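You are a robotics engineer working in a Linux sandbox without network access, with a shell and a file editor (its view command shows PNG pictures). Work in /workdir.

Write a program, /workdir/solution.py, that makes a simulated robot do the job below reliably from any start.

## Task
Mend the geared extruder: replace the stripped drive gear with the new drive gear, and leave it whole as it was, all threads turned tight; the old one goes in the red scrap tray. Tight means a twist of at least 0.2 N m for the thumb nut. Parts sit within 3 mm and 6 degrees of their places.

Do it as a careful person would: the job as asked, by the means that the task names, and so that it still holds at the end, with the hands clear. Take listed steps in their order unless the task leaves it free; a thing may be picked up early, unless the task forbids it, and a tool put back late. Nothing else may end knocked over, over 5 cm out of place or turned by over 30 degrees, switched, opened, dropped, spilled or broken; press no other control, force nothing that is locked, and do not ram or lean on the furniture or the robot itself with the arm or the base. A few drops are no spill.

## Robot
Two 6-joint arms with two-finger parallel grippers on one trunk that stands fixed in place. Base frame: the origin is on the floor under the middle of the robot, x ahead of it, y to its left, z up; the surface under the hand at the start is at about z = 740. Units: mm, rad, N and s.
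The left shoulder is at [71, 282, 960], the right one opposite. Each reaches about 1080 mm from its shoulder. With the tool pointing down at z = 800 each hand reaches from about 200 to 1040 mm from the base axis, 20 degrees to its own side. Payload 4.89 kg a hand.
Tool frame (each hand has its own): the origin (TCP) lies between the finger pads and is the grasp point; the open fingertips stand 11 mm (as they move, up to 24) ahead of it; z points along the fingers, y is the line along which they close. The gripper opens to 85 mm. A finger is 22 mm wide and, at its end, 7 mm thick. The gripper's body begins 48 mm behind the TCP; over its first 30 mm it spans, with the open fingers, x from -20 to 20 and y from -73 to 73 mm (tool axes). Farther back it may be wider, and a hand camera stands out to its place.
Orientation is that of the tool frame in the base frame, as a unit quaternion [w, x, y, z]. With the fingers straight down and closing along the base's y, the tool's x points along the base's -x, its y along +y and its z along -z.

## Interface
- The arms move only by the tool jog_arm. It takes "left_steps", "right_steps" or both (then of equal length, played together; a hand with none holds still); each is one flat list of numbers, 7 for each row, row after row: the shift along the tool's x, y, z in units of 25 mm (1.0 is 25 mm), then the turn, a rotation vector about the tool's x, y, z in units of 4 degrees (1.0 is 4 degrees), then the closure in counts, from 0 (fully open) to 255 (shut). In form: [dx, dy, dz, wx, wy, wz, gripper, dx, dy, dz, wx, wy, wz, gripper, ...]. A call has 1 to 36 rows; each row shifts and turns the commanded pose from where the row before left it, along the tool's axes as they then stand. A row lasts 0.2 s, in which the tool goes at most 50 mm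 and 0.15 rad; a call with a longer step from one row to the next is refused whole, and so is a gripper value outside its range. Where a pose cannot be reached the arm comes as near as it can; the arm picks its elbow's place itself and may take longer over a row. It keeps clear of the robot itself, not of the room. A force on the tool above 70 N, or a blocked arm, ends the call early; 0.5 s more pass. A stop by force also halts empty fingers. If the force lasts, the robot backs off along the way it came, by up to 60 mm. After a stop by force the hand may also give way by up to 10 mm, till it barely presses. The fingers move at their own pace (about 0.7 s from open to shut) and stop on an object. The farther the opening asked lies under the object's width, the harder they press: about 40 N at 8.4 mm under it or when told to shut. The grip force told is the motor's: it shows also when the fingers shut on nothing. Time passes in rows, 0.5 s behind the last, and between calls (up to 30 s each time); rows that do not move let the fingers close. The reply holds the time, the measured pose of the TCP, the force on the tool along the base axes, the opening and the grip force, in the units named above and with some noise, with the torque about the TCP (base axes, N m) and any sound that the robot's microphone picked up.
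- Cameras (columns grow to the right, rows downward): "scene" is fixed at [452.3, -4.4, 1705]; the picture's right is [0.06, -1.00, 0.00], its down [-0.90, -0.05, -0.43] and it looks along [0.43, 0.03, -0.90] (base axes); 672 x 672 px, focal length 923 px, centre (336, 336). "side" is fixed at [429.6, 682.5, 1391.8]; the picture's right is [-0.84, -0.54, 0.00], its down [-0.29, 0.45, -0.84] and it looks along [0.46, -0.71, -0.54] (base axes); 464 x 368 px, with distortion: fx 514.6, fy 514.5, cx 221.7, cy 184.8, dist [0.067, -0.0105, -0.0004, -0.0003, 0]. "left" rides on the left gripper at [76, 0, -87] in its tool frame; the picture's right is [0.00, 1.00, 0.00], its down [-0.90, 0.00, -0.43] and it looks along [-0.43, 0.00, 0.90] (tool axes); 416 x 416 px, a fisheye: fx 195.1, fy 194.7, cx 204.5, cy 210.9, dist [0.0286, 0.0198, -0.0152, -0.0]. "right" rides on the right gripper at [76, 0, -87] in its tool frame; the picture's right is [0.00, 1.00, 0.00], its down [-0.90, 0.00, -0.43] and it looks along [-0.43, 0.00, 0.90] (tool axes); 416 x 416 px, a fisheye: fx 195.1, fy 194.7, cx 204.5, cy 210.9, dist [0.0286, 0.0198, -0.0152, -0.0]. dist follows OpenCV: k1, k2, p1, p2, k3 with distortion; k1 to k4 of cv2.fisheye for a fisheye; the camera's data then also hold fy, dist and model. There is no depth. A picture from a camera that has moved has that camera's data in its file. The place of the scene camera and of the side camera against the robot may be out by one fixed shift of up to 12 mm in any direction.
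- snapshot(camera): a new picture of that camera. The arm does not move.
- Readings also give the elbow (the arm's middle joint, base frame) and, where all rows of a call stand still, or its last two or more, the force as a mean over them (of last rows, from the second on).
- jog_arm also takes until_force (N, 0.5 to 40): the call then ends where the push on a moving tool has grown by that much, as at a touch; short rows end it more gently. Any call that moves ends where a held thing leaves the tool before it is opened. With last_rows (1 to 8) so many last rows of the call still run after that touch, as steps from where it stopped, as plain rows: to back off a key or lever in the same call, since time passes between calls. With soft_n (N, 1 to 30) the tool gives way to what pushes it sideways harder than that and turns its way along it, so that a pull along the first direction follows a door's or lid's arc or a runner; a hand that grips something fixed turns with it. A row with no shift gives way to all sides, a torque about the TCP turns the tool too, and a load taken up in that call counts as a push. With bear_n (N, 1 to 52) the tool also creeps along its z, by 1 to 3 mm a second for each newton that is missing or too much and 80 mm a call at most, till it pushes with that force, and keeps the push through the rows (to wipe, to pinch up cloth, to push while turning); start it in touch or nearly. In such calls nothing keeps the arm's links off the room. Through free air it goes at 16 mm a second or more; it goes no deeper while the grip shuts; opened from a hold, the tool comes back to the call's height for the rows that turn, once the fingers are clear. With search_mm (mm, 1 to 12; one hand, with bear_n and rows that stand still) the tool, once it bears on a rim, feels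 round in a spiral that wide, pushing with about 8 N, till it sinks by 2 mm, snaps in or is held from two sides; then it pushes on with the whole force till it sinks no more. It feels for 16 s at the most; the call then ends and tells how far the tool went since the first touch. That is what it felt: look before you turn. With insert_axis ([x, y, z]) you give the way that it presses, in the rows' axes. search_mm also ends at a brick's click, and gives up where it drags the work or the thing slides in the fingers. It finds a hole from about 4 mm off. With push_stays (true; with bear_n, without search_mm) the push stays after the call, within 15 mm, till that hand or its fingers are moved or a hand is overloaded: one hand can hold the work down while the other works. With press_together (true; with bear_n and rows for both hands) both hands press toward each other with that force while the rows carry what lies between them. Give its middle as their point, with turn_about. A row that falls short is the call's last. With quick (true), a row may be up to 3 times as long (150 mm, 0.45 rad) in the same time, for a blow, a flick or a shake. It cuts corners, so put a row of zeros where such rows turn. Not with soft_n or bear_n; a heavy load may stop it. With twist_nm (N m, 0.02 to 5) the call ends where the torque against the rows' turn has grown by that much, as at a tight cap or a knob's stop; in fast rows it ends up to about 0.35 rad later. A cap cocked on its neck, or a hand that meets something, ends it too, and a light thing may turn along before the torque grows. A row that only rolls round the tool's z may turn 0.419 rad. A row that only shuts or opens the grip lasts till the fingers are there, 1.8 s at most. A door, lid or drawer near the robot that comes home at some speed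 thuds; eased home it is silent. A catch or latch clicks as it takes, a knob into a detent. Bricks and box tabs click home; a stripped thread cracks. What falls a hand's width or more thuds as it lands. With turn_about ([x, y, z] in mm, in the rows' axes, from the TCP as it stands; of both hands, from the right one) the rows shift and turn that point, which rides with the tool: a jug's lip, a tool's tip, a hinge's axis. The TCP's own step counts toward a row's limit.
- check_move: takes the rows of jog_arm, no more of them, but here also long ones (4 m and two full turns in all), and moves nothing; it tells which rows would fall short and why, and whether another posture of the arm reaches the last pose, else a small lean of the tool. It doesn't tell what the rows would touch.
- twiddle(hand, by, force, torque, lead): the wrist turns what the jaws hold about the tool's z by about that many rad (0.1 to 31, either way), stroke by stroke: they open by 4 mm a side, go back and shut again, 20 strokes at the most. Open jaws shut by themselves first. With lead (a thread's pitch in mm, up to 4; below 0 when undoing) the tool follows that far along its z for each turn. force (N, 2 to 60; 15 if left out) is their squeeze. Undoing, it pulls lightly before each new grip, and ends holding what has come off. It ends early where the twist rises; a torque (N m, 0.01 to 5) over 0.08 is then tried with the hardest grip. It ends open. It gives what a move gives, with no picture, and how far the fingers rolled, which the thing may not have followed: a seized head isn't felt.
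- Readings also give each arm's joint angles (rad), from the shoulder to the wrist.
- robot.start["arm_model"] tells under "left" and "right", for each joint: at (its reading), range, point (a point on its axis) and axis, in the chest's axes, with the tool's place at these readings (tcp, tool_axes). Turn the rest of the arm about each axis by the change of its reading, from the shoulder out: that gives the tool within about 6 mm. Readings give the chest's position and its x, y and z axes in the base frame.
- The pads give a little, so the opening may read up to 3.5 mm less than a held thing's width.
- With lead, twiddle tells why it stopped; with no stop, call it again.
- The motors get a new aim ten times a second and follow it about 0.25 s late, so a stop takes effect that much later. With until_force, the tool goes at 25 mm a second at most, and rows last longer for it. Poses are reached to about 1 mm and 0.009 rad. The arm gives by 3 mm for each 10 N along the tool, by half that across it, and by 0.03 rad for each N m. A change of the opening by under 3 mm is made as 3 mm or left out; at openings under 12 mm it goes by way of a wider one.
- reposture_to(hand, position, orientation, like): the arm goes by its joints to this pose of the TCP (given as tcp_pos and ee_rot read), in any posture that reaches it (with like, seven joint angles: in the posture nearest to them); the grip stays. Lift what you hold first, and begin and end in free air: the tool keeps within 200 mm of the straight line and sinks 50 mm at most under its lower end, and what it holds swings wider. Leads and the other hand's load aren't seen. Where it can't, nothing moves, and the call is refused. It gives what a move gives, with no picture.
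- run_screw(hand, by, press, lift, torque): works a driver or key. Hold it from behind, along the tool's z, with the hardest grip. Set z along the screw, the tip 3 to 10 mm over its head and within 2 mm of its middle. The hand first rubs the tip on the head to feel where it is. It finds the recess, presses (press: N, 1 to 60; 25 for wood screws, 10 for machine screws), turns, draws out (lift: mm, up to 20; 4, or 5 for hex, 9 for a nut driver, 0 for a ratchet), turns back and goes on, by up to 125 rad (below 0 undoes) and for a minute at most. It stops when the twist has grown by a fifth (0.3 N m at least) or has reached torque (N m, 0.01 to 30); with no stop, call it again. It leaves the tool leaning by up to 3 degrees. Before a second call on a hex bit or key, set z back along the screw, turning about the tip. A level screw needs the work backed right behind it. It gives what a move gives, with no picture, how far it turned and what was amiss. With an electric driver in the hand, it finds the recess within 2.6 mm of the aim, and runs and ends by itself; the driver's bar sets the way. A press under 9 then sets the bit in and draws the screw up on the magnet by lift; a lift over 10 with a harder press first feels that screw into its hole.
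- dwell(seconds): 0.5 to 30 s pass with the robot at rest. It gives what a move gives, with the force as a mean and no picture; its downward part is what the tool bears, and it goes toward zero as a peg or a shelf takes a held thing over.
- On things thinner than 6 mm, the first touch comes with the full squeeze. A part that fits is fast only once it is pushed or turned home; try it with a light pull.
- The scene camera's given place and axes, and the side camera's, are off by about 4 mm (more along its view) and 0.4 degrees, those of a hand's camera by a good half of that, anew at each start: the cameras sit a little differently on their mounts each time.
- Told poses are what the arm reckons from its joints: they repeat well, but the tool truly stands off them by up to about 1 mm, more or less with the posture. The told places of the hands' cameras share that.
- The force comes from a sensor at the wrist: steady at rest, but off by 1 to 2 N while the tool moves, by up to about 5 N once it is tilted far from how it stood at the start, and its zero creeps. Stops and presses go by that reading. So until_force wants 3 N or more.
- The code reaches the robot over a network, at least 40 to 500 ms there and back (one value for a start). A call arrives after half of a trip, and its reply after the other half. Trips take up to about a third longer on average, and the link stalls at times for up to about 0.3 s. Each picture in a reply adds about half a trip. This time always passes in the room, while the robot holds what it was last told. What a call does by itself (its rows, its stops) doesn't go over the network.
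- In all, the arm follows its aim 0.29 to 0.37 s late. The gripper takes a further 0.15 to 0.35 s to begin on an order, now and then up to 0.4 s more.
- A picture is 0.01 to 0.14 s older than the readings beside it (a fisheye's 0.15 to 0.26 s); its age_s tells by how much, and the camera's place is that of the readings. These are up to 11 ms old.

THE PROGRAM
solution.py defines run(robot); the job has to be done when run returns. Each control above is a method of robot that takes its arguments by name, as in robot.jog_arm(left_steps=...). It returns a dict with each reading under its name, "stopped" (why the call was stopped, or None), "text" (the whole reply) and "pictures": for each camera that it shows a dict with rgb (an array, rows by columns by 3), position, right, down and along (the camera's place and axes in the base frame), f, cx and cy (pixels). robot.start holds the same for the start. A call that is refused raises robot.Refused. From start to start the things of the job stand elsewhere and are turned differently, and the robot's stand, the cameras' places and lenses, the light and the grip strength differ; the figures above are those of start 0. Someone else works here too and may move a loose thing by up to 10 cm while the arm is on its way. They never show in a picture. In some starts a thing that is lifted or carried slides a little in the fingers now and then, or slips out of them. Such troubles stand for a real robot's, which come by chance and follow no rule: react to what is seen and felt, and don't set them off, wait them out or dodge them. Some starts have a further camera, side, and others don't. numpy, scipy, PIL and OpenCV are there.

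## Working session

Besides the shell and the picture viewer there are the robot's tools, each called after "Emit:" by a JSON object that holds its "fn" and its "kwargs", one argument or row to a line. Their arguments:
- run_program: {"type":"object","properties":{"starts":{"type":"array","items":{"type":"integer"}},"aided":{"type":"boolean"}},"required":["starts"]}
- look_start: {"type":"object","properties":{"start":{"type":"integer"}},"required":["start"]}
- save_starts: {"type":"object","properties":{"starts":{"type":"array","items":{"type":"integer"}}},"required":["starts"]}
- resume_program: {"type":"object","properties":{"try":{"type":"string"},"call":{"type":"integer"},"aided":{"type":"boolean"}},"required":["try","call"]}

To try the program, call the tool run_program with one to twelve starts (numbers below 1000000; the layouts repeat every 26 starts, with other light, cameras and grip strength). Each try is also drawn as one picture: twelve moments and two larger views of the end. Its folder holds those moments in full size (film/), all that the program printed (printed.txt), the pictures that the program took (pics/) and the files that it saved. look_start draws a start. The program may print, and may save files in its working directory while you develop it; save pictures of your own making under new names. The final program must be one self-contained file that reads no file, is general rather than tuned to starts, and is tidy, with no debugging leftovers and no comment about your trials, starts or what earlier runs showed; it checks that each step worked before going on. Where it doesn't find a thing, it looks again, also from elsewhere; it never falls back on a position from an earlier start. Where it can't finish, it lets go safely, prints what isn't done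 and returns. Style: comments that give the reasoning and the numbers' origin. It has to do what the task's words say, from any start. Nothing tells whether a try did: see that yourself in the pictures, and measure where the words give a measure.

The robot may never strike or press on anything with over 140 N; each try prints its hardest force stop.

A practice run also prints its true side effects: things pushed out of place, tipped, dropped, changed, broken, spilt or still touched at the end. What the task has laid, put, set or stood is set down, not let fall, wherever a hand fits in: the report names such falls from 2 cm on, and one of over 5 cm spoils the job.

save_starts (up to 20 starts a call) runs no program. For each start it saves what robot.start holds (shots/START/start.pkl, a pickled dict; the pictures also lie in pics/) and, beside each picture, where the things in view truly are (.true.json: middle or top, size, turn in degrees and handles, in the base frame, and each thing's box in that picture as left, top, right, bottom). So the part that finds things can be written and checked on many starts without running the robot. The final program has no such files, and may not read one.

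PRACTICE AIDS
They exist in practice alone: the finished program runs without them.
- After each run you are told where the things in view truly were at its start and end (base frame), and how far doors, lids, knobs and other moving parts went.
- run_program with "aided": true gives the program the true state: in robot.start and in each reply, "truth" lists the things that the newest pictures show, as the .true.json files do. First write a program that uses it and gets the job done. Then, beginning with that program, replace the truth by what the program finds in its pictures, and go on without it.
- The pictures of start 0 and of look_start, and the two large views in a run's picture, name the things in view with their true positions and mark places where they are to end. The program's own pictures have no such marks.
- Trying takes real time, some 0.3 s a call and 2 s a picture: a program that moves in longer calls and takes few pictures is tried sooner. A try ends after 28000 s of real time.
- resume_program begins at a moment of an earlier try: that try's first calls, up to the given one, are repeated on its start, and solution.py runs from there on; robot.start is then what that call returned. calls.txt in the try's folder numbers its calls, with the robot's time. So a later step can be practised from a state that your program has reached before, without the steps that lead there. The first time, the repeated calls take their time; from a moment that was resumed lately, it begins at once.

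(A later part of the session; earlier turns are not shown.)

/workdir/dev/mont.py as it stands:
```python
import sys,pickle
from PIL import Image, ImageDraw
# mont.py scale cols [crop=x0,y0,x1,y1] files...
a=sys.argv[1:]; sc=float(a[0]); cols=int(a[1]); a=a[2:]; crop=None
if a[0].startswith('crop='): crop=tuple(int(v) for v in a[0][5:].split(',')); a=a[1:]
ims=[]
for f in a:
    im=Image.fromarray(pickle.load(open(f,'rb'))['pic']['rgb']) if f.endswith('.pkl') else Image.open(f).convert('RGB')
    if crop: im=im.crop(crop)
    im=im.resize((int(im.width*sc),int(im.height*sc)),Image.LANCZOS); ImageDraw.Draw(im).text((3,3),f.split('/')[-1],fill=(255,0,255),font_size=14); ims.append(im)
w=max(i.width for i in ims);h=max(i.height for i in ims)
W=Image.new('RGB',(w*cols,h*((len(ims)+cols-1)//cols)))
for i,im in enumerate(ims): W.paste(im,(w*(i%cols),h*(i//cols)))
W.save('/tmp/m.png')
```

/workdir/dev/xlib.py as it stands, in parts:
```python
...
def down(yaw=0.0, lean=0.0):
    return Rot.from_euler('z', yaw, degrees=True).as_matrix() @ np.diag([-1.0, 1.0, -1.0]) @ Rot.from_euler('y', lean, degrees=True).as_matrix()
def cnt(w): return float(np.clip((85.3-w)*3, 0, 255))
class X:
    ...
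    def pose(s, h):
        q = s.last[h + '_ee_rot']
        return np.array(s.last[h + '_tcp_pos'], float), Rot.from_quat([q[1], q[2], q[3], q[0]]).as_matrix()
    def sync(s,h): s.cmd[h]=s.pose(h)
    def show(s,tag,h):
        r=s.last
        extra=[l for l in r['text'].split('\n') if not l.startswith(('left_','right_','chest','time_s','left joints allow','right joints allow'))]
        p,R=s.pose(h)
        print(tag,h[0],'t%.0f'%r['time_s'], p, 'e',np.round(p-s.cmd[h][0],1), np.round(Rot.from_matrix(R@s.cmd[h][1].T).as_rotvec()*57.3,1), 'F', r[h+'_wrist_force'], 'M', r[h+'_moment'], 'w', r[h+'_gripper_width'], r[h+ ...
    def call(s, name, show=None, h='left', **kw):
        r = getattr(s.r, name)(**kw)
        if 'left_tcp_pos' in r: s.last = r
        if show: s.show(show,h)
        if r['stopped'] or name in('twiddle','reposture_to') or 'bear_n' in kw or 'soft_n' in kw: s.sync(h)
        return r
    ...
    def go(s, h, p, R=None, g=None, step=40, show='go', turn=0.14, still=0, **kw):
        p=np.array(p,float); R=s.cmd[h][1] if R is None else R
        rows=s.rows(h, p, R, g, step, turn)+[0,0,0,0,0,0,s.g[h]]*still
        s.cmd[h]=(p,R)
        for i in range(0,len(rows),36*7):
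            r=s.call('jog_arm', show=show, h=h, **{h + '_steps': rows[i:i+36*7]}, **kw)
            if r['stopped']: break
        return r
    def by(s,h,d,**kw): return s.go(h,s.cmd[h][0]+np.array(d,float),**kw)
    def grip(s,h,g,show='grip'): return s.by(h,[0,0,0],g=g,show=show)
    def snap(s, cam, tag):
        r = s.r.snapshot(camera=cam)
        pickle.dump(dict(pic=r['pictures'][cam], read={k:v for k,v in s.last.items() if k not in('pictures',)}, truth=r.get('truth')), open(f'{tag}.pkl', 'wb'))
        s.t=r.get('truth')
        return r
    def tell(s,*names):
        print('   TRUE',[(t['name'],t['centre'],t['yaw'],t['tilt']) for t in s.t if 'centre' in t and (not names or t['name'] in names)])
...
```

Emit:
{"fn": "run_program", "kwargs": {
  "starts": [5,11,14,16,18,22],
  "aided": true
}}

```text
start 5: the program ran to its end; ended at 11 s after 9 calls; force stops 0; side effects: none; picture: runs/008_start5/film.png
truly, at the start (base frame, mm): extruder body middle [776.0, 132.0, 791.0], turned -41.0 degrees; motor pinion middle [753.0, 156.0, 800.0], turned -41.0 degrees; new drive gear middle [695.0, -104.0, 753.0], turned -164.0 degrees; gear guard middle [778.0, 134.0, 823.0], turned -41.0 degrees; thumb nut middle [734.0, 172.0, 834.0], turned -41.0 degrees; thumb nut middle [822.0, 95.0, 834.0], turned -41.0 degrees; feed knob middle [778.0, 134.0, 839.0], turned -41.0 degrees; stripped drive gear middle [778.0, 134.0, 803.0], turned -34.0 degrees; red scrap tray top [879.0, -51.0, 744.0], turned 88.0 degrees
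truly, at the end (base frame, mm): extruder body middle [776.0, 132.0, 791.0], turned -41.0 degrees; motor pinion middle [753.0, 156.0, 800.0], turned -41.0 degrees; new drive gear middle [695.0, -104.0, 753.0], turned -164.0 degrees; gear guard middle [778.0, 134.0, 823.0], turned -41.0 degrees; thumb nut middle [734.0, 172.0, 834.0], turned -41.0 degrees; thumb nut middle [822.0, 95.0, 834.0], turned -41.0 degrees; feed knob middle [778.0, 134.0, 839.0], turned -41.0 degrees; stripped drive gear middle [778.0, 134.0, 803.0], turned -34.0 degrees; red scrap tray top [879.0, -51.0, 744.0], turned 88.0 degrees; scrap tray middle [879.0, -51.0, 754.0], turned 88.0 degrees
T 407 415 10.9

start 11: the program ran to its end; ended at 11 s after 9 calls; force stops 0; side effects: none; picture: runs/008_start11/film.png
truly, at the start (base frame, mm): extruder body middle [822.0, 119.0, 791.0], turned -37.0 degrees; motor pinion middle [796.0, 141.0, 800.0], turned -37.0 degrees; new drive gear middle [791.0, -47.0, 753.0], turned 85.0 degrees; gear guard middle [823.0, 121.0, 823.0], turned -37.0 degrees; thumb nut middle [777.0, 155.0, 834.0], turned -37.0 degrees; thumb nut middle [870.0, 86.0, 834.0], turned -37.0 degrees; feed knob middle [823.0, 121.0, 839.0], turned -37.0 degrees; stripped drive gear middle [823.0, 121.0, 803.0], turned -29.0 degrees; red scrap tray top [950.0, -107.0, 744.0], turned 179.0 degrees; scrap tray middle [950.0, -107.0, 754.0], turned 179.0 degrees
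truly, at the end (base frame, mm): extruder body middle [822.0, 119.0, 791.0], turned -37.0 degrees; motor pinion middle [796.0, 141.0, 800.0], turned -37.0 degrees; new drive gear middle [791.0, -47.0, 753.0], turned 85.0 degrees; gear guard middle [823.0, 121.0, 823.0], turned -37.0 degrees; thumb nut middle [777.0, 155.0, 834.0], turned -37.0 degrees; thumb nut middle [870.0, 86.0, 834.0], turned -37.0 degrees; feed knob middle [823.0, 121.0, 839.0], turned -37.0 degrees; stripped drive gear middle [823.0, 121.0, 803.0], turned -29.0 degrees; red scrap tray top [950.0, -107.0, 744.0], turned 179.0 degrees; scrap tray middle [950.0, -107.0, 754.0], turned 179.0 degrees; leaflet middle [1157.0, 55.0, 873.0], turned -92.0 degrees
T 407 416 11.1

start 14: the program ran to its end; ended at 12 s after 9 calls; force stops 0; side effects: none; picture: runs/008_start14/film.png
truly, at the start (base frame, mm): extruder body middle [815.0, 193.0, 791.0], turned -98.0 degrees; motor pinion middle [823.0, 226.0, 800.0], turned -98.0 degrees; new drive gear middle [809.0, 10.0, 753.0], turned -140.0 degrees; gear guard middle [818.0, 193.0, 823.0], turned -98.0 degrees; thumb nut middle [826.0, 250.0, 834.0], turned -98.0 degrees; thumb nut middle [809.0, 135.0, 834.0], turned -98.0 degrees; feed knob middle [818.0, 193.0, 839.0], turned -98.0 degrees; stripped drive gear middle [818.0, 193.0, 803.0], turned -91.0 degrees; red scrap tray top [725.0, -149.0, 744.0], turned -38.0 degrees; scrap tray middle [725.0, -149.0, 754.0], turned -38.0 degrees
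truly, at the end (base frame, mm): extruder body middle [815.0, 193.0, 791.0], turned -98.0 degrees; motor pinion middle [823.0, 226.0, 800.0], turned -98.0 degrees; new drive gear middle [809.0, 10.0, 753.0], turned -140.0 degrees; gear guard middle [818.0, 193.0, 823.0], turned -98.0 degrees; thumb nut middle [826.0, 250.0, 834.0], turned -98.0 degrees; thumb nut middle [809.0, 135.0, 834.0], turned -98.0 degrees; feed knob middle [818.0, 193.0, 839.0], turned -98.0 degrees; stripped drive gear middle [818.0, 193.0, 803.0], turned -91.0 degrees; red scrap tray top [725.0, -149.0, 744.0], turned -38.0 degrees; scrap tray middle [725.0, -149.0, 754.0], turned -38.0 degrees; leaflet middle [1091.0, 148.0, 873.0], turned -95.0 degrees
T 426 435 11.4

start 16: the program ran to its end; ended at 11 s after 9 calls; force stops 0; side effects: none; picture: runs/008_start16/film.png
truly, at the start (base frame, mm): extruder body middle [798.0, 134.0, 791.0], turned -41.0 degrees; motor pinion middle [774.0, 158.0, 800.0], turned -41.0 degrees; new drive gear middle [787.0, -42.0, 753.0], turned 110.0 degrees; gear guard middle [800.0, 136.0, 823.0], turned -41.0 degrees; thumb nut middle [756.0, 174.0, 834.0], turned -41.0 degrees; thumb nut middle [844.0, 98.0, 834.0], turned -41.0 degrees; feed knob middle [800.0, 136.0, 839.0], turned -41.0 degrees; stripped drive gear middle [800.0, 136.0, 803.0], turned -33.0 degrees; red scrap tray top [947.0, -78.0, 744.0], turned 105.0 degrees
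truly, at the end (base frame, mm): extruder body middle [798.0, 134.0, 791.0], turned -41.0 degrees; motor pinion middle [774.0, 158.0, 800.0], turned -41.0 degrees; new drive gear middle [787.0, -42.0, 753.0], turned 110.0 degrees; gear guard middle [800.0, 136.0, 823.0], turned -41.0 degrees; thumb nut middle [756.0, 174.0, 834.0], turned -41.0 degrees; thumb nut middle [844.0, 98.0, 834.0], turned -41.0 degrees; feed knob middle [800.0, 136.0, 839.0], turned -41.0 degrees; stripped drive gear middle [800.0, 136.0, 803.0], turned -33.0 degrees; red scrap tray top [947.0, -78.0, 744.0], turned 105.0 degrees; scrap tray middle [947.0, -78.0, 754.0], turned 105.0 degrees; leaflet middle [1170.0, 152.0, 873.0], turned -101.0 degrees
T 426 435 10.6

start 18: the program ran to its end; ended at 11 s after 9 calls; force stops 0; side effects: none; picture: runs/008_start18/film.png
truly, at the start (base frame, mm): extruder body middle [747.0, 229.0, 791.0], turned -92.0 degrees; motor pinion middle [750.0, 263.0, 800.0], turned -92.0 degrees; new drive gear middle [724.0, -169.0, 753.0], turned 84.0 degrees; gear guard middle [749.0, 229.0, 823.0], turned -92.0 degrees; thumb nut middle [751.0, 287.0, 834.0], turned -92.0 degrees; thumb nut middle [747.0, 171.0, 834.0], turned -92.0 degrees; feed knob middle [749.0, 229.0, 839.0], turned -92.0 degrees; stripped drive gear middle [749.0, 229.0, 803.0], turned -84.0 degrees; red scrap tray top [785.0, -3.0, 744.0], turned -85.0 degrees; scrap tray middle [785.0, -3.0, 754.0], turned -85.0 degrees
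truly, at the end (base frame, mm): extruder body middle [747.0, 229.0, 791.0], turned -92.0 degrees; motor pinion middle [750.0, 263.0, 800.0], turned -92.0 degrees; new drive gear middle [724.0, -169.0, 753.0], turned 84.0 degrees; gear guard middle [749.0, 229.0, 823.0], turned -92.0 degrees; thumb nut middle [751.0, 287.0, 834.0], turned -92.0 degrees; thumb nut middle [747.0, 171.0, 834.0], turned -92.0 degrees; feed knob middle [749.0, 229.0, 839.0], turned -92.0 degrees; stripped drive gear middle [749.0, 229.0, 803.0], turned -84.0 degrees; red scrap tray top [785.0, -3.0, 744.0], turned -85.0 degrees; scrap tray middle [785.0, -3.0, 754.0], turned -85.0 degrees; leaflet middle [1017.0, 64.0, 873.0], turned -94.0 degrees
T 407 416 10.6

start 22: the program ran to its end; ended at 11 s after 9 calls; force stops 0; side effects: none; picture: runs/008_start22/film.png
truly, at the start (base frame, mm): extruder body middle [764.0, 96.0, 791.0], turned -41.0 degrees; motor pinion middle [740.0, 120.0, 800.0], turned -41.0 degrees; new drive gear middle [697.0, -124.0, 753.0], turned -101.0 degrees; gear guard middle [765.0, 98.0, 823.0], turned -41.0 degrees; thumb nut middle [721.0, 135.0, 834.0], turned -41.0 degrees; thumb nut middle [809.0, 60.0, 834.0], turned -41.0 degrees; feed knob middle [765.0, 98.0, 839.0], turned -41.0 degrees; stripped drive gear middle [765.0, 98.0, 803.0], turned -33.0 degrees; red scrap tray top [911.0, -96.0, 744.0], turned 104.0 degrees
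truly, at the end (base frame, mm): extruder body middle [764.0, 96.0, 791.0], turned -41.0 degrees; motor pinion middle [740.0, 120.0, 800.0], turned -41.0 degrees; new drive gear middle [697.0, -124.0, 753.0], turned -101.0 degrees; gear guard middle [765.0, 98.0, 823.0], turned -41.0 degrees; thumb nut middle [721.0, 135.0, 834.0], turned -41.0 degrees; thumb nut middle [809.0, 60.0, 834.0], turned -41.0 degrees; feed knob middle [765.0, 98.0, 839.0], turned -41.0 degrees; stripped drive gear middle [765.0, 98.0, 803.0], turned -33.0 degrees; red scrap tray top [911.0, -96.0, 744.0], turned 104.0 degrees; scrap tray middle [911.0, -96.0, 754.0], turned 104.0 degrees; leaflet middle [1133.0, 14.0, 873.0], turned -85.0 degrees
T 407 415 10.6
```

```bash
cd /workdir; ls -d runs/*
```

```text
runs/003_start2
runs/004_start2
runs/005_start2
runs/006_start2
runs/007_start2
runs/008_start11
runs/008_start14
runs/008_start16
runs/008_start18
runs/008_start22
runs/008_start5
```

```bash
cd /workdir; cat > /tmp/m.py <<'E'
import time
def run(robot):
    t0=time.time()
    x = X(robot,{'left':cnt(41.6),'right':255}); L='left'; R='right'
    S=np.array([574.8,78.6,0.])
    x.go(L,[575,270,768],down(0),step=20); x.grip(L,255)
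    x.by(L,[0,0,120],show=None); x.go(L,S+[1.5,0,878],still=1); x.snap(L,'g0')
    x.go(L,S+[1.5,0,850],step=2,until_force=5); x.snap(L,'g1'); x.tell('thumb nut')
    def roll(a,g,step=0.415):
        n=math.ceil(abs(a)/step); return [0,0,0,0,0,math.degrees(a/n)/4,g]*n
    def sh(dz,g): return [0,0,dz/25,0,0,0,g]
    def jog(rows,tag,**kw):
        r=x.call('jog_arm',left_steps=rows,**kw); x.sync(L); x.show(tag+' j6 %.2f'%r['left_joint angles'][6],L); return r
    op=cnt(35); cl=cnt(25)
    j=x.last['left_joint angles'][6]
    jog(sh(0,op)+roll(j-2.95,op),'back')
    for i in range(5):
        jog(sh(0,cl)+sh(1.0,cl)+roll(5.9,cl)+sh(0,cl)*2,'fwd',twist_nm=0.12); x.snap(L,'g2'); print([(t['centre'],t['yaw']) for t in x.t if t['name']=='thumb nut'][0],time.time()-t0)
        j=x.last['left_joint angles'][6]
        jog(sh(0,op)+roll(j-2.95,op),'back')
    for i in range(3):
        r=jog(sh(0,cl)+sh(1.0,cl)+roll(5.9,cl,0.2)+sh(0,cl)*2,'fwd',twist_nm=0.08); x.snap(L,'g2'); print([(t['centre'],t['yaw']) for t in x.t if t['name']=='thumb nut'][0],time.time()-t0)
        if r['stopped']: break
        j=x.last['left_joint angles'][6]
        jog(sh(0,op)+roll(j-2.95,op),'back')
    j=x.last['left_joint angles'][6]
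    jog(sh(0,op)+roll(j-1.5,op)+sh(0,255)+sh(0,255)*2,'back')
    for i in range(14):
        r=jog(roll(0.07,255)+sh(0,255)*2,'tight'); 
        if i%3==2: x.snap(L,'g3'); print([(t['centre'],t['yaw']) for t in x.t if t['name'] in('thumb nut','extruder body')][:2])
E
cat dev/xlib.py /tmp/m.py > solution.py
```

```text
(no output)
```

Emit:
{"fn": "resume_program", "kwargs": {
  "try": "006_start2",
  "call": 76,
  "aided": true
}}

```text
start 2: the program ran to its end; ended at 468 s after 51 calls; force stops 0; side effects: ex body is still touched; picture: runs/009_start2/film.png
truly, at the start (base frame, mm): extruder body middle [738.0, 126.0, 791.0], turned -69.0 degrees; motor pinion middle [728.0, 159.0, 800.0], turned -69.0 degrees; new drive gear middle [891.0, -25.0, 753.0], turned 115.0 degrees; gear guard middle [740.0, 127.0, 823.0], turned -69.0 degrees; thumb nut middle [719.0, 181.0, 834.0], turned -69.0 degrees; thumb nut middle [761.0, 73.0, 834.0], turned -69.0 degrees; feed knob middle [740.0, 127.0, 839.0], turned -69.0 degrees; stripped drive gear middle [740.0, 127.0, 803.0], turned -61.0 degrees; red scrap tray top [884.0, -240.0, 744.0], turned -90.0 degrees
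truly, at the end (base frame, mm): extruder body middle [573.0, 21.0, 791.0], turned -90.0 degrees; motor pinion middle [575.0, 54.0, 801.0], turned -90.0 degrees; new drive gear middle [891.0, -25.0, 753.0], turned 115.0 degrees; gear guard middle [575.0, 20.0, 823.0], turned -90.0 degrees; thumb nut middle [641.0, -32.0, 747.0], turned 15.0 degrees; thumb nut middle [575.0, -38.0, 834.0], turned -90.0 degrees; feed knob middle [574.0, 330.0, 749.0], turned -90.0 degrees; stripped drive gear middle [575.0, 21.0, 803.0], turned -83.0 degrees; red scrap tray top [884.0, -240.0, 744.0], turned -90.0 degrees; scrap tray middle [884.0, -240.0, 754.0], turned -90.0 degrees
 0.3, -0.5] M [-0.05, 0.03, 0.01] w 25.0 0.0
([641.0, -32.0, 747.0], 15.0) 370.5476002693176
back j6 2.95 l t425 [576.5  77.9 861.1] e [0. 0. 0.] [0. 0. 0.] F [0.3, -0.5, -0.6] M [0.06, 0.07, 0.02] w 34.9 0.0
fwd j6 -2.95 l t434 [576.3  78.1 860.1] e [0. 0. 0.] [0. 0. 0.] F [0.0, 0.6, -0.6] M [-0.07, 0.02, 0.02] w 25.0 0.0
([641.0, -32.0, 747.0], 15.0) 426.9206359386444
back j6 2.94 l t439 [576.4  78.3 860.5] e [0. 0. 0.] [0. 0. 0.] F [-0.5, 0.2, -0.6] M [-0.02, -0.05, 0.0] w 34.9 0.1
back j6 1.50 l t442 [575.8  78.5 860.3] e [0. 0. 0.] [0. 0. 0.] F [-2.4, 2.6, -0.6] M [-0.1, 0.13, 0.01] w 5.8 41.6
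tight j6 1.44 l t444 [575.8  78.5 860.3] e [0. 0. 0.] [0. 0. 0.] F [-0.8, 0.5, -0.4] M [-0.06, -0.01, 0.07] w 5.8 41.8
tight j6 1.36 l t446 [575.9  78.4 860.3] e [0. 0. 0.] [0. 0. 0.] F [-3.6, 2.0, 0.4] M [0.02, -0.06, 0.05] w 5.8 41.4
tight j6 1.29 l t447 [575.5  78.5 860.4] e [0. 0. 0.] [0. 0. 0.] F [-1.5, 0.9, -0.6] M [-0.05, 0.1, -0.01] w 5.8 41.5
[([573.0, 21.0, 791.0], -90.0), ([641.0, -32.0, 747.0], 15.0)]
tight j6 1.22 l t450 [575.6  78.4 860.4] e [0. 0. 0.] [0. 0. 0.] F [-1.2, 0.2, 0.2] M [-0.01, 0.08, 0.01] w 5.8 41.4
tight j6 1.15 l t451 [575.5  78.4 860.3] e [0. 0. 0.] [0. 0. 0.] F [-1.4, 0.0, 0.6] M [0.02, 0.05, 0.07] w 5.1 41.2
tight j6 1.08 l t453 [575.5  78.4 860.3] e [0. 0. 0.] [0. 0. 0.] F [-1.4, -0.4, -0.1] M [0.11, 0.02, 0.06] w 5.8 41.4
[([573.0, 21.0, 791.0], -90.0), ([641.0, -32.0, 747.0], 15.0)]
tight j6 1.01 l t455 [575.5  78.3 860.3] e [0. 0. 0.] [0. 0. 0.] F [-1.1, 0.0, 0.2] M [0.05, 0.04, 0.09] w 5.8 41.6
tight j6 0.94 l t457 [575.8  78.2 860.3] e [0. 0. 0.] [0. 0. 0.] F [-1.9, 2.3, -0.8] M [-0.07, 0.13, 0.06] w 5.8 41.3
tight j6 0.87 l t458 [575.5  78.4 860.3] e [0. 0. 0.] [0. 0. 0.] F [-0.8, 0.5, 0.2] M [-0.03, 0.03, 0.04] w 5.8 41.4
[([573.0, 21.0, 791.0], -90.0), ([641.0, -32.0, 747.0], 15.0)]
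tight j6 0.81 l t461 [575.8  78.3 860.3] e [0. 0. 0.] [0. 0. 0.] F [-2.0, 2.2, 0.5] M [0.0, 0.08, 0.03] w 5.8 40.9
tight j6 0.73 l t462 [575.8  78.4 860.3] e [0. 0. 0.] [0. 0. 0.] F [-2.4, 2.6, -0.7] M [-0.04, 0.03, 0.03] w 5.8 41.3
tight j6 0.66 l t464 [575.6  78.5 860.3] e [0. 0. 0.] [0. 0. 0.] F [-0.6, 0.5, 0.2] M [0.0, 0.12, 0.04] w 5.8 41.6
[([573.0, 21.0, 791.0], -90.0), ([641.0, -32.0, 747.0], 15.0)]
tight j6 0.59 l t466 [575.8  78.5 860.3] e [0. 0. 0.] [0. 0. 0.] F [-0.8, 1.3, -0.5] M [-0.17, -0.01, 0.04] w 5.1 41.1
tight j6 0.53 l t468 [576.3  78.5 860.4] e [0. 0. 0.] [0. 0. 0.] F [-2.6, 2.6, -0.5] M [-0.06, -0.06, 0.09] w 5.8 41.5
```

```bash
cd /workdir; d=$(ls -d runs/* | tail -1); echo $d; sed 's/; the commanded pose.*//; s/e \[0. 0. 0.\] \[[^]]*\]//' $d/printed.txt | cut -c1-230 | head -36
```

```text
runs/009_start2
go l t332 [574.4 268.7 767.5] e [-0.6 -1.3 -0.5] [-0.1  0.2 -0.2] F [-0.3, 0.0, 0.3] M [0.04, -0.01, 0.01] w 41.6 0.2
grip l t334 [574.4 268.8 767.7] e [-0.6 -1.2 -0.3] [-0.1  0.2 -0.2] F [-0.9, 0.4, 1.5] M [-0.03, -0.06, 0.02] w 26.9 43.4
go l t338 [576.1  77.8 878.3] e [-0.2 -0.8  0.3] [-0.1  0.1 -0.2] F [-0.3, 0.4, 0.1] M [-0.06, -0.02, -0.02] w 26.9 43.3
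go l t341 [576.3  78.  868.6] e [ 0.  -0.6 18.6] [-0.1  0.1 -0.2] F [-0.5, -0.2, 1.3] M [0.05, -0.02, 0.03] w 26.9 42.6 stopped in row 8 (left hand): the force on the tool changed by as much as was asked
   TRUE [('thumb nut', [577.0, 78.0, 848.0], -104.0, 1), ('thumb nut', [575.0, -37.0, 834.0], -90.0, 0)]
back j6 2.95 l t344 [576.3  78.3 868.7]  F [-0.4, 0.3, -0.2] M [-0.03, -0.03, 0.02] w 34.6 0.1 heard: thud
fwd j6 -2.95 l t349 [576.2  78.2 867.6]  F [-0.9, 0.1, -0.6] M [0.01, -0.11, 0.0] w 24.3 0.1
([641.0, -32.0, 747.0], 15.0) 87.51151061058044
back j6 2.95 l t355 [575.9  78.1 867.6]  F [-0.5, -0.7, -1.0] M [0.1, -0.04, 0.01] w 34.6 0.0
fwd j6 -2.95 l t360 [575.8  78.  866.5]  F [-0.6, -0.5, -0.6] M [0.09, -0.07, 0.0] w 24.3 0.0
([641.0, -32.0, 747.0], 15.0) 130.693284034729
back j6 2.94 l t365 [576.   78.2 866.7]  F [0.2, 0.2, -0.3] M [-0.01, 0.07, 0.01] w 34.6 0.0
fwd j6 -2.95 l t370 [576.1  78.2 865.7]  F [-0.4, 0.2, -0.1] M [-0.03, -0.04, 0.0] w 25.0 0.1
([641.0, -32.0, 747.0], 15.0) 171.95896697044373
back j6 2.95 l t375 [576.2  78.3 865.8]  F [0.7, -0.2, -0.1] M [0.03, 0.13, -0.02] w 34.9 0.0
fwd j6 -2.96 l t382 [576.2  78.3 864.5]  F [-0.4, 0.0, 0.2] M [0.0, -0.04, 0.03] w 25.0 0.1
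([641.0, -32.0, 747.0], 15.0) 216.25084328651428
back j6 2.96 l t388 [576.3  78.4 864.4]  F [-0.5, -0.2, 0.1] M [0.02, -0.05, 0.0] w 34.9 0.2
fwd j6 -2.95 l t393 [576.3  78.3 863.5]  F [-0.2, 0.4, -0.7] M [-0.04, 0.01, 0.01] w 25.0 0.1
([641.0, -32.0, 747.0], 15.0) 258.1089198589325
back j6 2.94 l t398 [576.   78.  863.5]  F [-0.1, 0.4, -0.7] M [-0.04, 0.0, 0.0] w 34.9 0.1
fwd j6 -2.96 l t407 [576.1  77.9 862.1]  F [-0.2, -0.4, 0.2] M [0.07, -0.01, 0.0] w 25.0 0.1
([641.0, -32.0, 747.0], 15.0) 315.27671480178833
back j6 2.96 l t412 [576.2  78.  862.5]  F [-0.3, -0.4, -0.5] M [0.06, -0.02, 0.0] w 34.9 0.1
fwd j6 -2.94 l t420 [576.6  77.9 861.3]  F [0.0, 0.3, -0.5] M [-0.05, 0.03, 0.01] w 25.0 0.0
([641.0, -32.0, 747.0], 15.0) 370.5476002693176
back j6 2.95 l t425 [576.5  77.9 861.1]  F [0.3, -0.5, -0.6] M [0.06, 0.07, 0.02] w 34.9 0.0
fwd j6 -2.95 l t434 [576.3  78.1 860.1]  F [0.0, 0.6, -0.6] M [-0.07, 0.02, 0.02] w 25.0 0.0
([641.0, -32.0, 747.0], 15.0) 426.9206359386444
back j6 2.94 l t439 [576.4  78.3 860.5]  F [-0.5, 0.2, -0.6] M [-0.02, -0.05, 0.0] w 34.9 0.1
back j6 1.50 l t442 [575.8  78.5 860.3]  F [-2.4, 2.6, -0.6] M [-0.1, 0.13, 0.01] w 5.8 41.6
tight j6 1.44 l t444 [575.8  78.5 860.3]  F [-0.8, 0.5, -0.4] M [-0.06, -0.01, 0.07] w 5.8 41.8
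tight j6 1.36 l t446 [575.9  78.4 860.3]  F [-3.6, 2.0, 0.4] M [0.02, -0.06, 0.05] w 5.8 41.4
tight j6 1.29 l t447 [575.5  78.5 860.4]  F [-1.5, 0.9, -0.6] M [-0.05, 0.1, -0.01] w 5.8 41.5
[([573.0, 21.0, 791.0], -90.0), ([641.0, -32.0, 747.0], 15.0)]
tight j6 1.22 l t450 [575.6  78.4 860.4]  F [-1.2, 0.2, 0.2] M [-0.01, 0.08, 0.01] w 5.8 41.4
```

```bash
cd /workdir; python3 - <<'E'
s=open('/tmp/m.py').read()
s=s.replace("""    def roll(a""","""    r=x.by(L,[0,0,0],still=1,bear_n=8,search_mm=4,show='search'); x.snap(L,'g1b'); x.tell('thumb nut')
    if x.pose(L)[0][2]>865: return
    def roll(a""")
open('/tmp/m.py','w').write(s)
E
cat dev/xlib.py /tmp/m.py > solution.py
```

```text
(no output)
```

Emit:
{"fn": "resume_program", "kwargs": {
  "try": "006_start2",
  "call": 76,
  "aided": true
}}

```text
start 2: the program ran to its end; ended at 454 s after 49 calls; force stops 0; side effects: ex body is still touched; ex nut0 is still touched; picture: runs/010_start2/film.png
truly, at the start (base frame, mm): extruder body middle [738.0, 126.0, 791.0], turned -69.0 degrees; motor pinion middle [728.0, 159.0, 800.0], turned -69.0 degrees; new drive gear middle [891.0, -25.0, 753.0], turned 115.0 degrees; gear guard middle [740.0, 127.0, 823.0], turned -69.0 degrees; thumb nut middle [719.0, 181.0, 834.0], turned -69.0 degrees; thumb nut middle [761.0, 73.0, 834.0], turned -69.0 degrees; feed knob middle [740.0, 127.0, 839.0], turned -69.0 degrees; stripped drive gear middle [740.0, 127.0, 803.0], turned -61.0 degrees; red scrap tray top [884.0, -240.0, 744.0], turned -90.0 degrees
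truly, at the end (base frame, mm): extruder body middle [572.0, 21.0, 791.0], turned -90.0 degrees; motor pinion middle [575.0, 55.0, 800.0], turned -90.0 degrees; new drive gear middle [891.0, -25.0, 753.0], turned 115.0 degrees; gear guard middle [575.0, 21.0, 823.0], turned -90.0 degrees; thumb nut middle [575.0, 79.0, 834.0], turned -131.0 degrees; thumb nut middle [574.0, -37.0, 834.0], turned -90.0 degrees; feed knob middle [574.0, 330.0, 749.0], turned -90.0 degrees; stripped drive gear middle [574.0, 21.0, 803.0], turned -83.0 degrees; red scrap tray top [884.0, -240.0, 744.0], turned -90.0 degrees; scrap tray middle [884.0, -240.0, 754.0], turned -90.0 degrees
] M [-0.09, 0.08, 0.0] w 26.9 19.9
([574.0, 79.0, 834.0], 33.0) 362.0100634098053
back j6 2.96 l t419 [573.8  79.6 854. ] e [0. 0. 0.] [0. 0. 0.] F [-0.2, 0.1, -1.5] M [-0.01, 0.0, 0.02] w 34.9 0.1
fwd j6 0.67 l t424 [574.5  79.4 853.2] e [0. 0. 0.] [0. 0. 0.] F [0.5, -0.8, -0.1] M [0.18, 0.16, -0.05] w 27.2 19.1 stopped in row 15 (left hand): the torque grew by the amount asked; the commanded pose is now the measured one
([574.0, 79.0, 834.0], -94.0) 409.5600905418396
back j6 1.50 l t429 [574.5  79.6 853.2] e [0. 0. 0.] [0. 0. 0.] F [-0.3, 1.2, 0.5] M [0.05, 0.13, 0.06] w 26.9 42.4
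tight j6 1.44 l t430 [574.5  79.5 853.2] e [0. 0. 0.] [0. 0. 0.] F [-0.6, 0.2, 0.7] M [0.09, 0.01, 0.13] w 26.9 42.7
tight j6 1.37 l t432 [574.6  79.5 853.2] e [0. 0. 0.] [0. 0. 0.] F [-0.4, -0.7, -0.9] M [0.12, -0.12, 0.16] w 26.9 42.6
tight j6 1.30 l t433 [574.7  79.5 853.2] e [0. 0. 0.] [0. 0. 0.] F [0.6, -0.8, -0.1] M [0.09, 0.01, 0.17] w 26.9 42.8
[([572.0, 21.0, 791.0], -90.0), ([574.0, 79.0, 834.0], -106.0)]
tight j6 1.23 l t436 [574.9  79.5 853.2] e [0. 0. 0.] [0. 0. 0.] F [1.1, -0.2, -0.8] M [-0.16, 0.0, 0.18] w 26.9 42.8
tight j6 1.16 l t437 [575.1  79.3 853.7] e [0. 0. 0.] [0. 0. 0.] F [0.1, -0.2, -0.6] M [-0.2, -0.09, 0.25] w 26.9 42.5
tight j6 1.10 l t439 [575.3  79.3 853.7] e [0. 0. 0.] [0. 0. 0.] F [0.2, -0.3, 0.0] M [-0.18, -0.12, 0.27] w 26.9 42.9
[([572.0, 21.0, 791.0], -90.0), ([575.0, 79.0, 834.0], -117.0)]
tight j6 1.03 l t441 [575.   79.5 853.7] e [0. 0. 0.] [0. 0. 0.] F [1.3, -2.1, -0.8] M [0.23, -0.06, 0.36] w 26.9 42.5
tight j6 0.96 l t443 [575.3  79.5 853.7] e [0. 0. 0.] [0. 0. 0.] F [0.8, 1.0, 1.1] M [-0.14, 0.03, 0.47] w 26.9 42.7
tight j6 0.89 l t444 [575.2  79.5 853.7] e [0. 0. 0.] [0. 0. 0.] F [1.6, -1.6, -0.2] M [-0.23, -0.09, 0.5] w 26.9 43.1
[([572.0, 21.0, 792.0], -90.0), ([575.0, 79.0, 834.0], -129.0)]
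tight j6 0.82 l t447 [575.4  79.5 853.7] e [0. 0. 0.] [0. 0. 0.] F [0.8, -0.1, 0.1] M [0.02, 0.15, 0.5] w 27.2 42.8
tight j6 0.75 l t448 [575.1  79.5 853.7] e [0. 0. 0.] [0. 0. 0.] F [2.4, -1.9, -0.7] M [-0.27, 0.0, 0.37] w 27.2 43.1
tight j6 0.67 l t450 [575.4  79.3 853.6] e [0. 0. 0.] [0. 0. 0.] F [-0.7, 0.1, 0.5] M [0.02, 0.0, 0.36] w 27.2 42.3
[([572.0, 21.0, 791.0], -91.0), ([575.0, 79.0, 834.0], -130.0)]
tight j6 0.61 l t452 [575.1  79.3 853.6] e [0. 0. 0.] [0. 0. 0.] F [0.1, -0.8, -0.6] M [0.1, -0.11, 0.22] w 27.2 43.0
tight j6 0.53 l t454 [575.1  79.2 853.6] e [0. 0. 0.] [0. 0. 0.] F [-1.2, -0.5, 0.0] M [-0.08, -0.08, 0.13] w 26.9 43.3
```

```bash
cd /workdir; d=$(ls -d runs/* | tail -1); echo $d; sed 's/; the commanded pose.*//; s/e \[0. 0. 0.\] \[[^]]*\]//' $d/printed.txt | cut -c1-330 | sed -n 4,36p
```

```text
runs/010_start2
go l t342 [576.   78.1 868.1] e [-0.3 -0.5 18.1] [-0.1  0.2 -0.2] F [-0.1, 0.1, 0.5] M [-0.02, 0.03, 0.01] w 26.2 42.6 stopped in row 8 (left hand): the force on the tool changed by as much as was asked
   TRUE [('thumb nut', [577.0, 78.0, 848.0], -103.0, 0), ('thumb nut', [575.0, -37.0, 834.0], -90.0, 0)]
search l t347 [573.9  79.1 859.9] e [-2.1  1.  -8.2] [-0.1  0.1  0.1] F [-0.7, -0.4, 1.4] M [0.09, -0.07, 0.01] w 26.2 42.6 the left tool went since the first touch: [-2.2, 1.2, -8.1] stopped in row 2 (left hand): it sank and bears again, or is held from two sides
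   TRUE [('thumb nut', [574.0, 79.0, 840.0], -103.0, 0), ('thumb nut', [574.0, -37.0, 834.0], -90.0, 0)]
back j6 2.96 l t351 [573.9  79.1 860. ]  F [-0.5, 0.1, 0.5] M [-0.02, -0.06, 0.0] w 34.6 0.2
fwd j6 -2.95 l t356 [573.5  79.4 859. ]  F [-0.6, -0.1, -0.4] M [0.18, 0.01, 0.0] w 26.9 20.4
([574.0, 79.0, 839.0], -82.0) 112.14916706085205
back j6 2.95 l t361 [573.7  79.5 859.2]  F [-0.2, -0.2, -0.1] M [0.03, -0.02, 0.0] w 34.9 0.1
fwd j6 -2.96 l t367 [573.6  79.4 858.2]  F [0.8, 0.1, -1.0] M [0.0, 0.01, 0.02] w 26.9 19.8
([574.0, 79.0, 838.0], -58.0) 153.08042550086975
back j6 2.95 l t372 [573.6  79.6 858.3]  F [0.5, 0.3, 0.1] M [-0.03, 0.09, -0.01] w 34.9 0.1
fwd j6 -2.95 l t378 [573.4  79.1 857.3]  F [0.7, 0.2, -0.3] M [0.21, -0.01, -0.01] w 27.2 21.0
([574.0, 79.0, 837.0], -35.0) 205.52436685562134
back j6 2.95 l t383 [573.7  79.  857.2]  F [0.1, 0.2, -0.4] M [-0.01, 0.03, 0.01] w 34.6 0.0
fwd j6 -2.95 l t388 [573.9  79.4 855.9]  F [-0.2, 0.6, -0.4] M [0.11, -0.07, 0.01] w 27.2 16.8
([574.0, 79.0, 836.0], -13.0) 251.16420722007751
back j6 2.95 l t394 [573.8  79.5 855.8]  F [0.3, -0.3, -0.5] M [0.05, 0.06, 0.0] w 34.6 0.1
fwd j6 -2.95 l t399 [573.7  79.2 854.9]  F [0.1, 0.8, 0.6] M [0.08, -0.06, -0.02] w 26.9 20.0
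([574.0, 79.0, 835.0], 8.0) 298.08183765411377
back j6 2.95 l t405 [573.9  79.2 854.9]  F [0.1, 0.5, -0.7] M [-0.08, 0.05, 0.02] w 34.9 0.1
fwd j6 -2.95 l t414 [573.7  79.4 854. ]  F [0.5, 0.8, 0.1] M [-0.09, 0.08, 0.0] w 26.9 19.9
([574.0, 79.0, 834.0], 33.0) 362.0100634098053
back j6 2.96 l t419 [573.8  79.6 854. ]  F [-0.2, 0.1, -1.5] M [-0.01, 0.0, 0.02] w 34.9 0.1
fwd j6 0.67 l t424 [574.5  79.4 853.2]  F [0.5, -0.8, -0.1] M [0.18, 0.16, -0.05] w 27.2 19.1 stopped in row 15 (left hand): the torque grew by the amount asked
([574.0, 79.0, 834.0], -94.0) 409.5600905418396
back j6 1.50 l t429 [574.5  79.6 853.2]  F [-0.3, 1.2, 0.5] M [0.05, 0.13, 0.06] w 26.9 42.4
tight j6 1.44 l t430 [574.5  79.5 853.2]  F [-0.6, 0.2, 0.7] M [0.09, 0.01, 0.13] w 26.9 42.7
tight j6 1.37 l t432 [574.6  79.5 853.2]  F [-0.4, -0.7, -0.9] M [0.12, -0.12, 0.16] w 26.9 42.6
tight j6 1.30 l t433 [574.7  79.5 853.2]  F [0.6, -0.8, -0.1] M [0.09, 0.01, 0.17] w 26.9 42.8
[([572.0, 21.0, 791.0], -90.0), ([574.0, 79.0, 834.0], -106.0)]
tight j6 1.23 l t436 [574.9  79.5 853.2]  F [1.1, -0.2, -0.8] M [-0.16, 0.0, 0.18] w 26.9 42.8
tight j6 1.16 l t437 [575.1  79.3 853.7]  F [0.1, -0.2, -0.6] M [-0.2, -0.09, 0.25] w 26.9 42.5
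tight j6 1.10 l t439 [575.3  79.3 853.7]  F [0.2, -0.3, 0.0] M [-0.18, -0.12, 0.27] w 26.9 42.9
```

```bash
cd /workdir/runs; python3 ../dev/mont.py 1.5 5 crop=85,100,325,300 008_start{5,11,14,16,18}/f0.pkl 008_start{5,11,14,16,22}/f1.pkl 008_start{5,11,14,16,22}/f3.pkl
```

```text
(no output)
```

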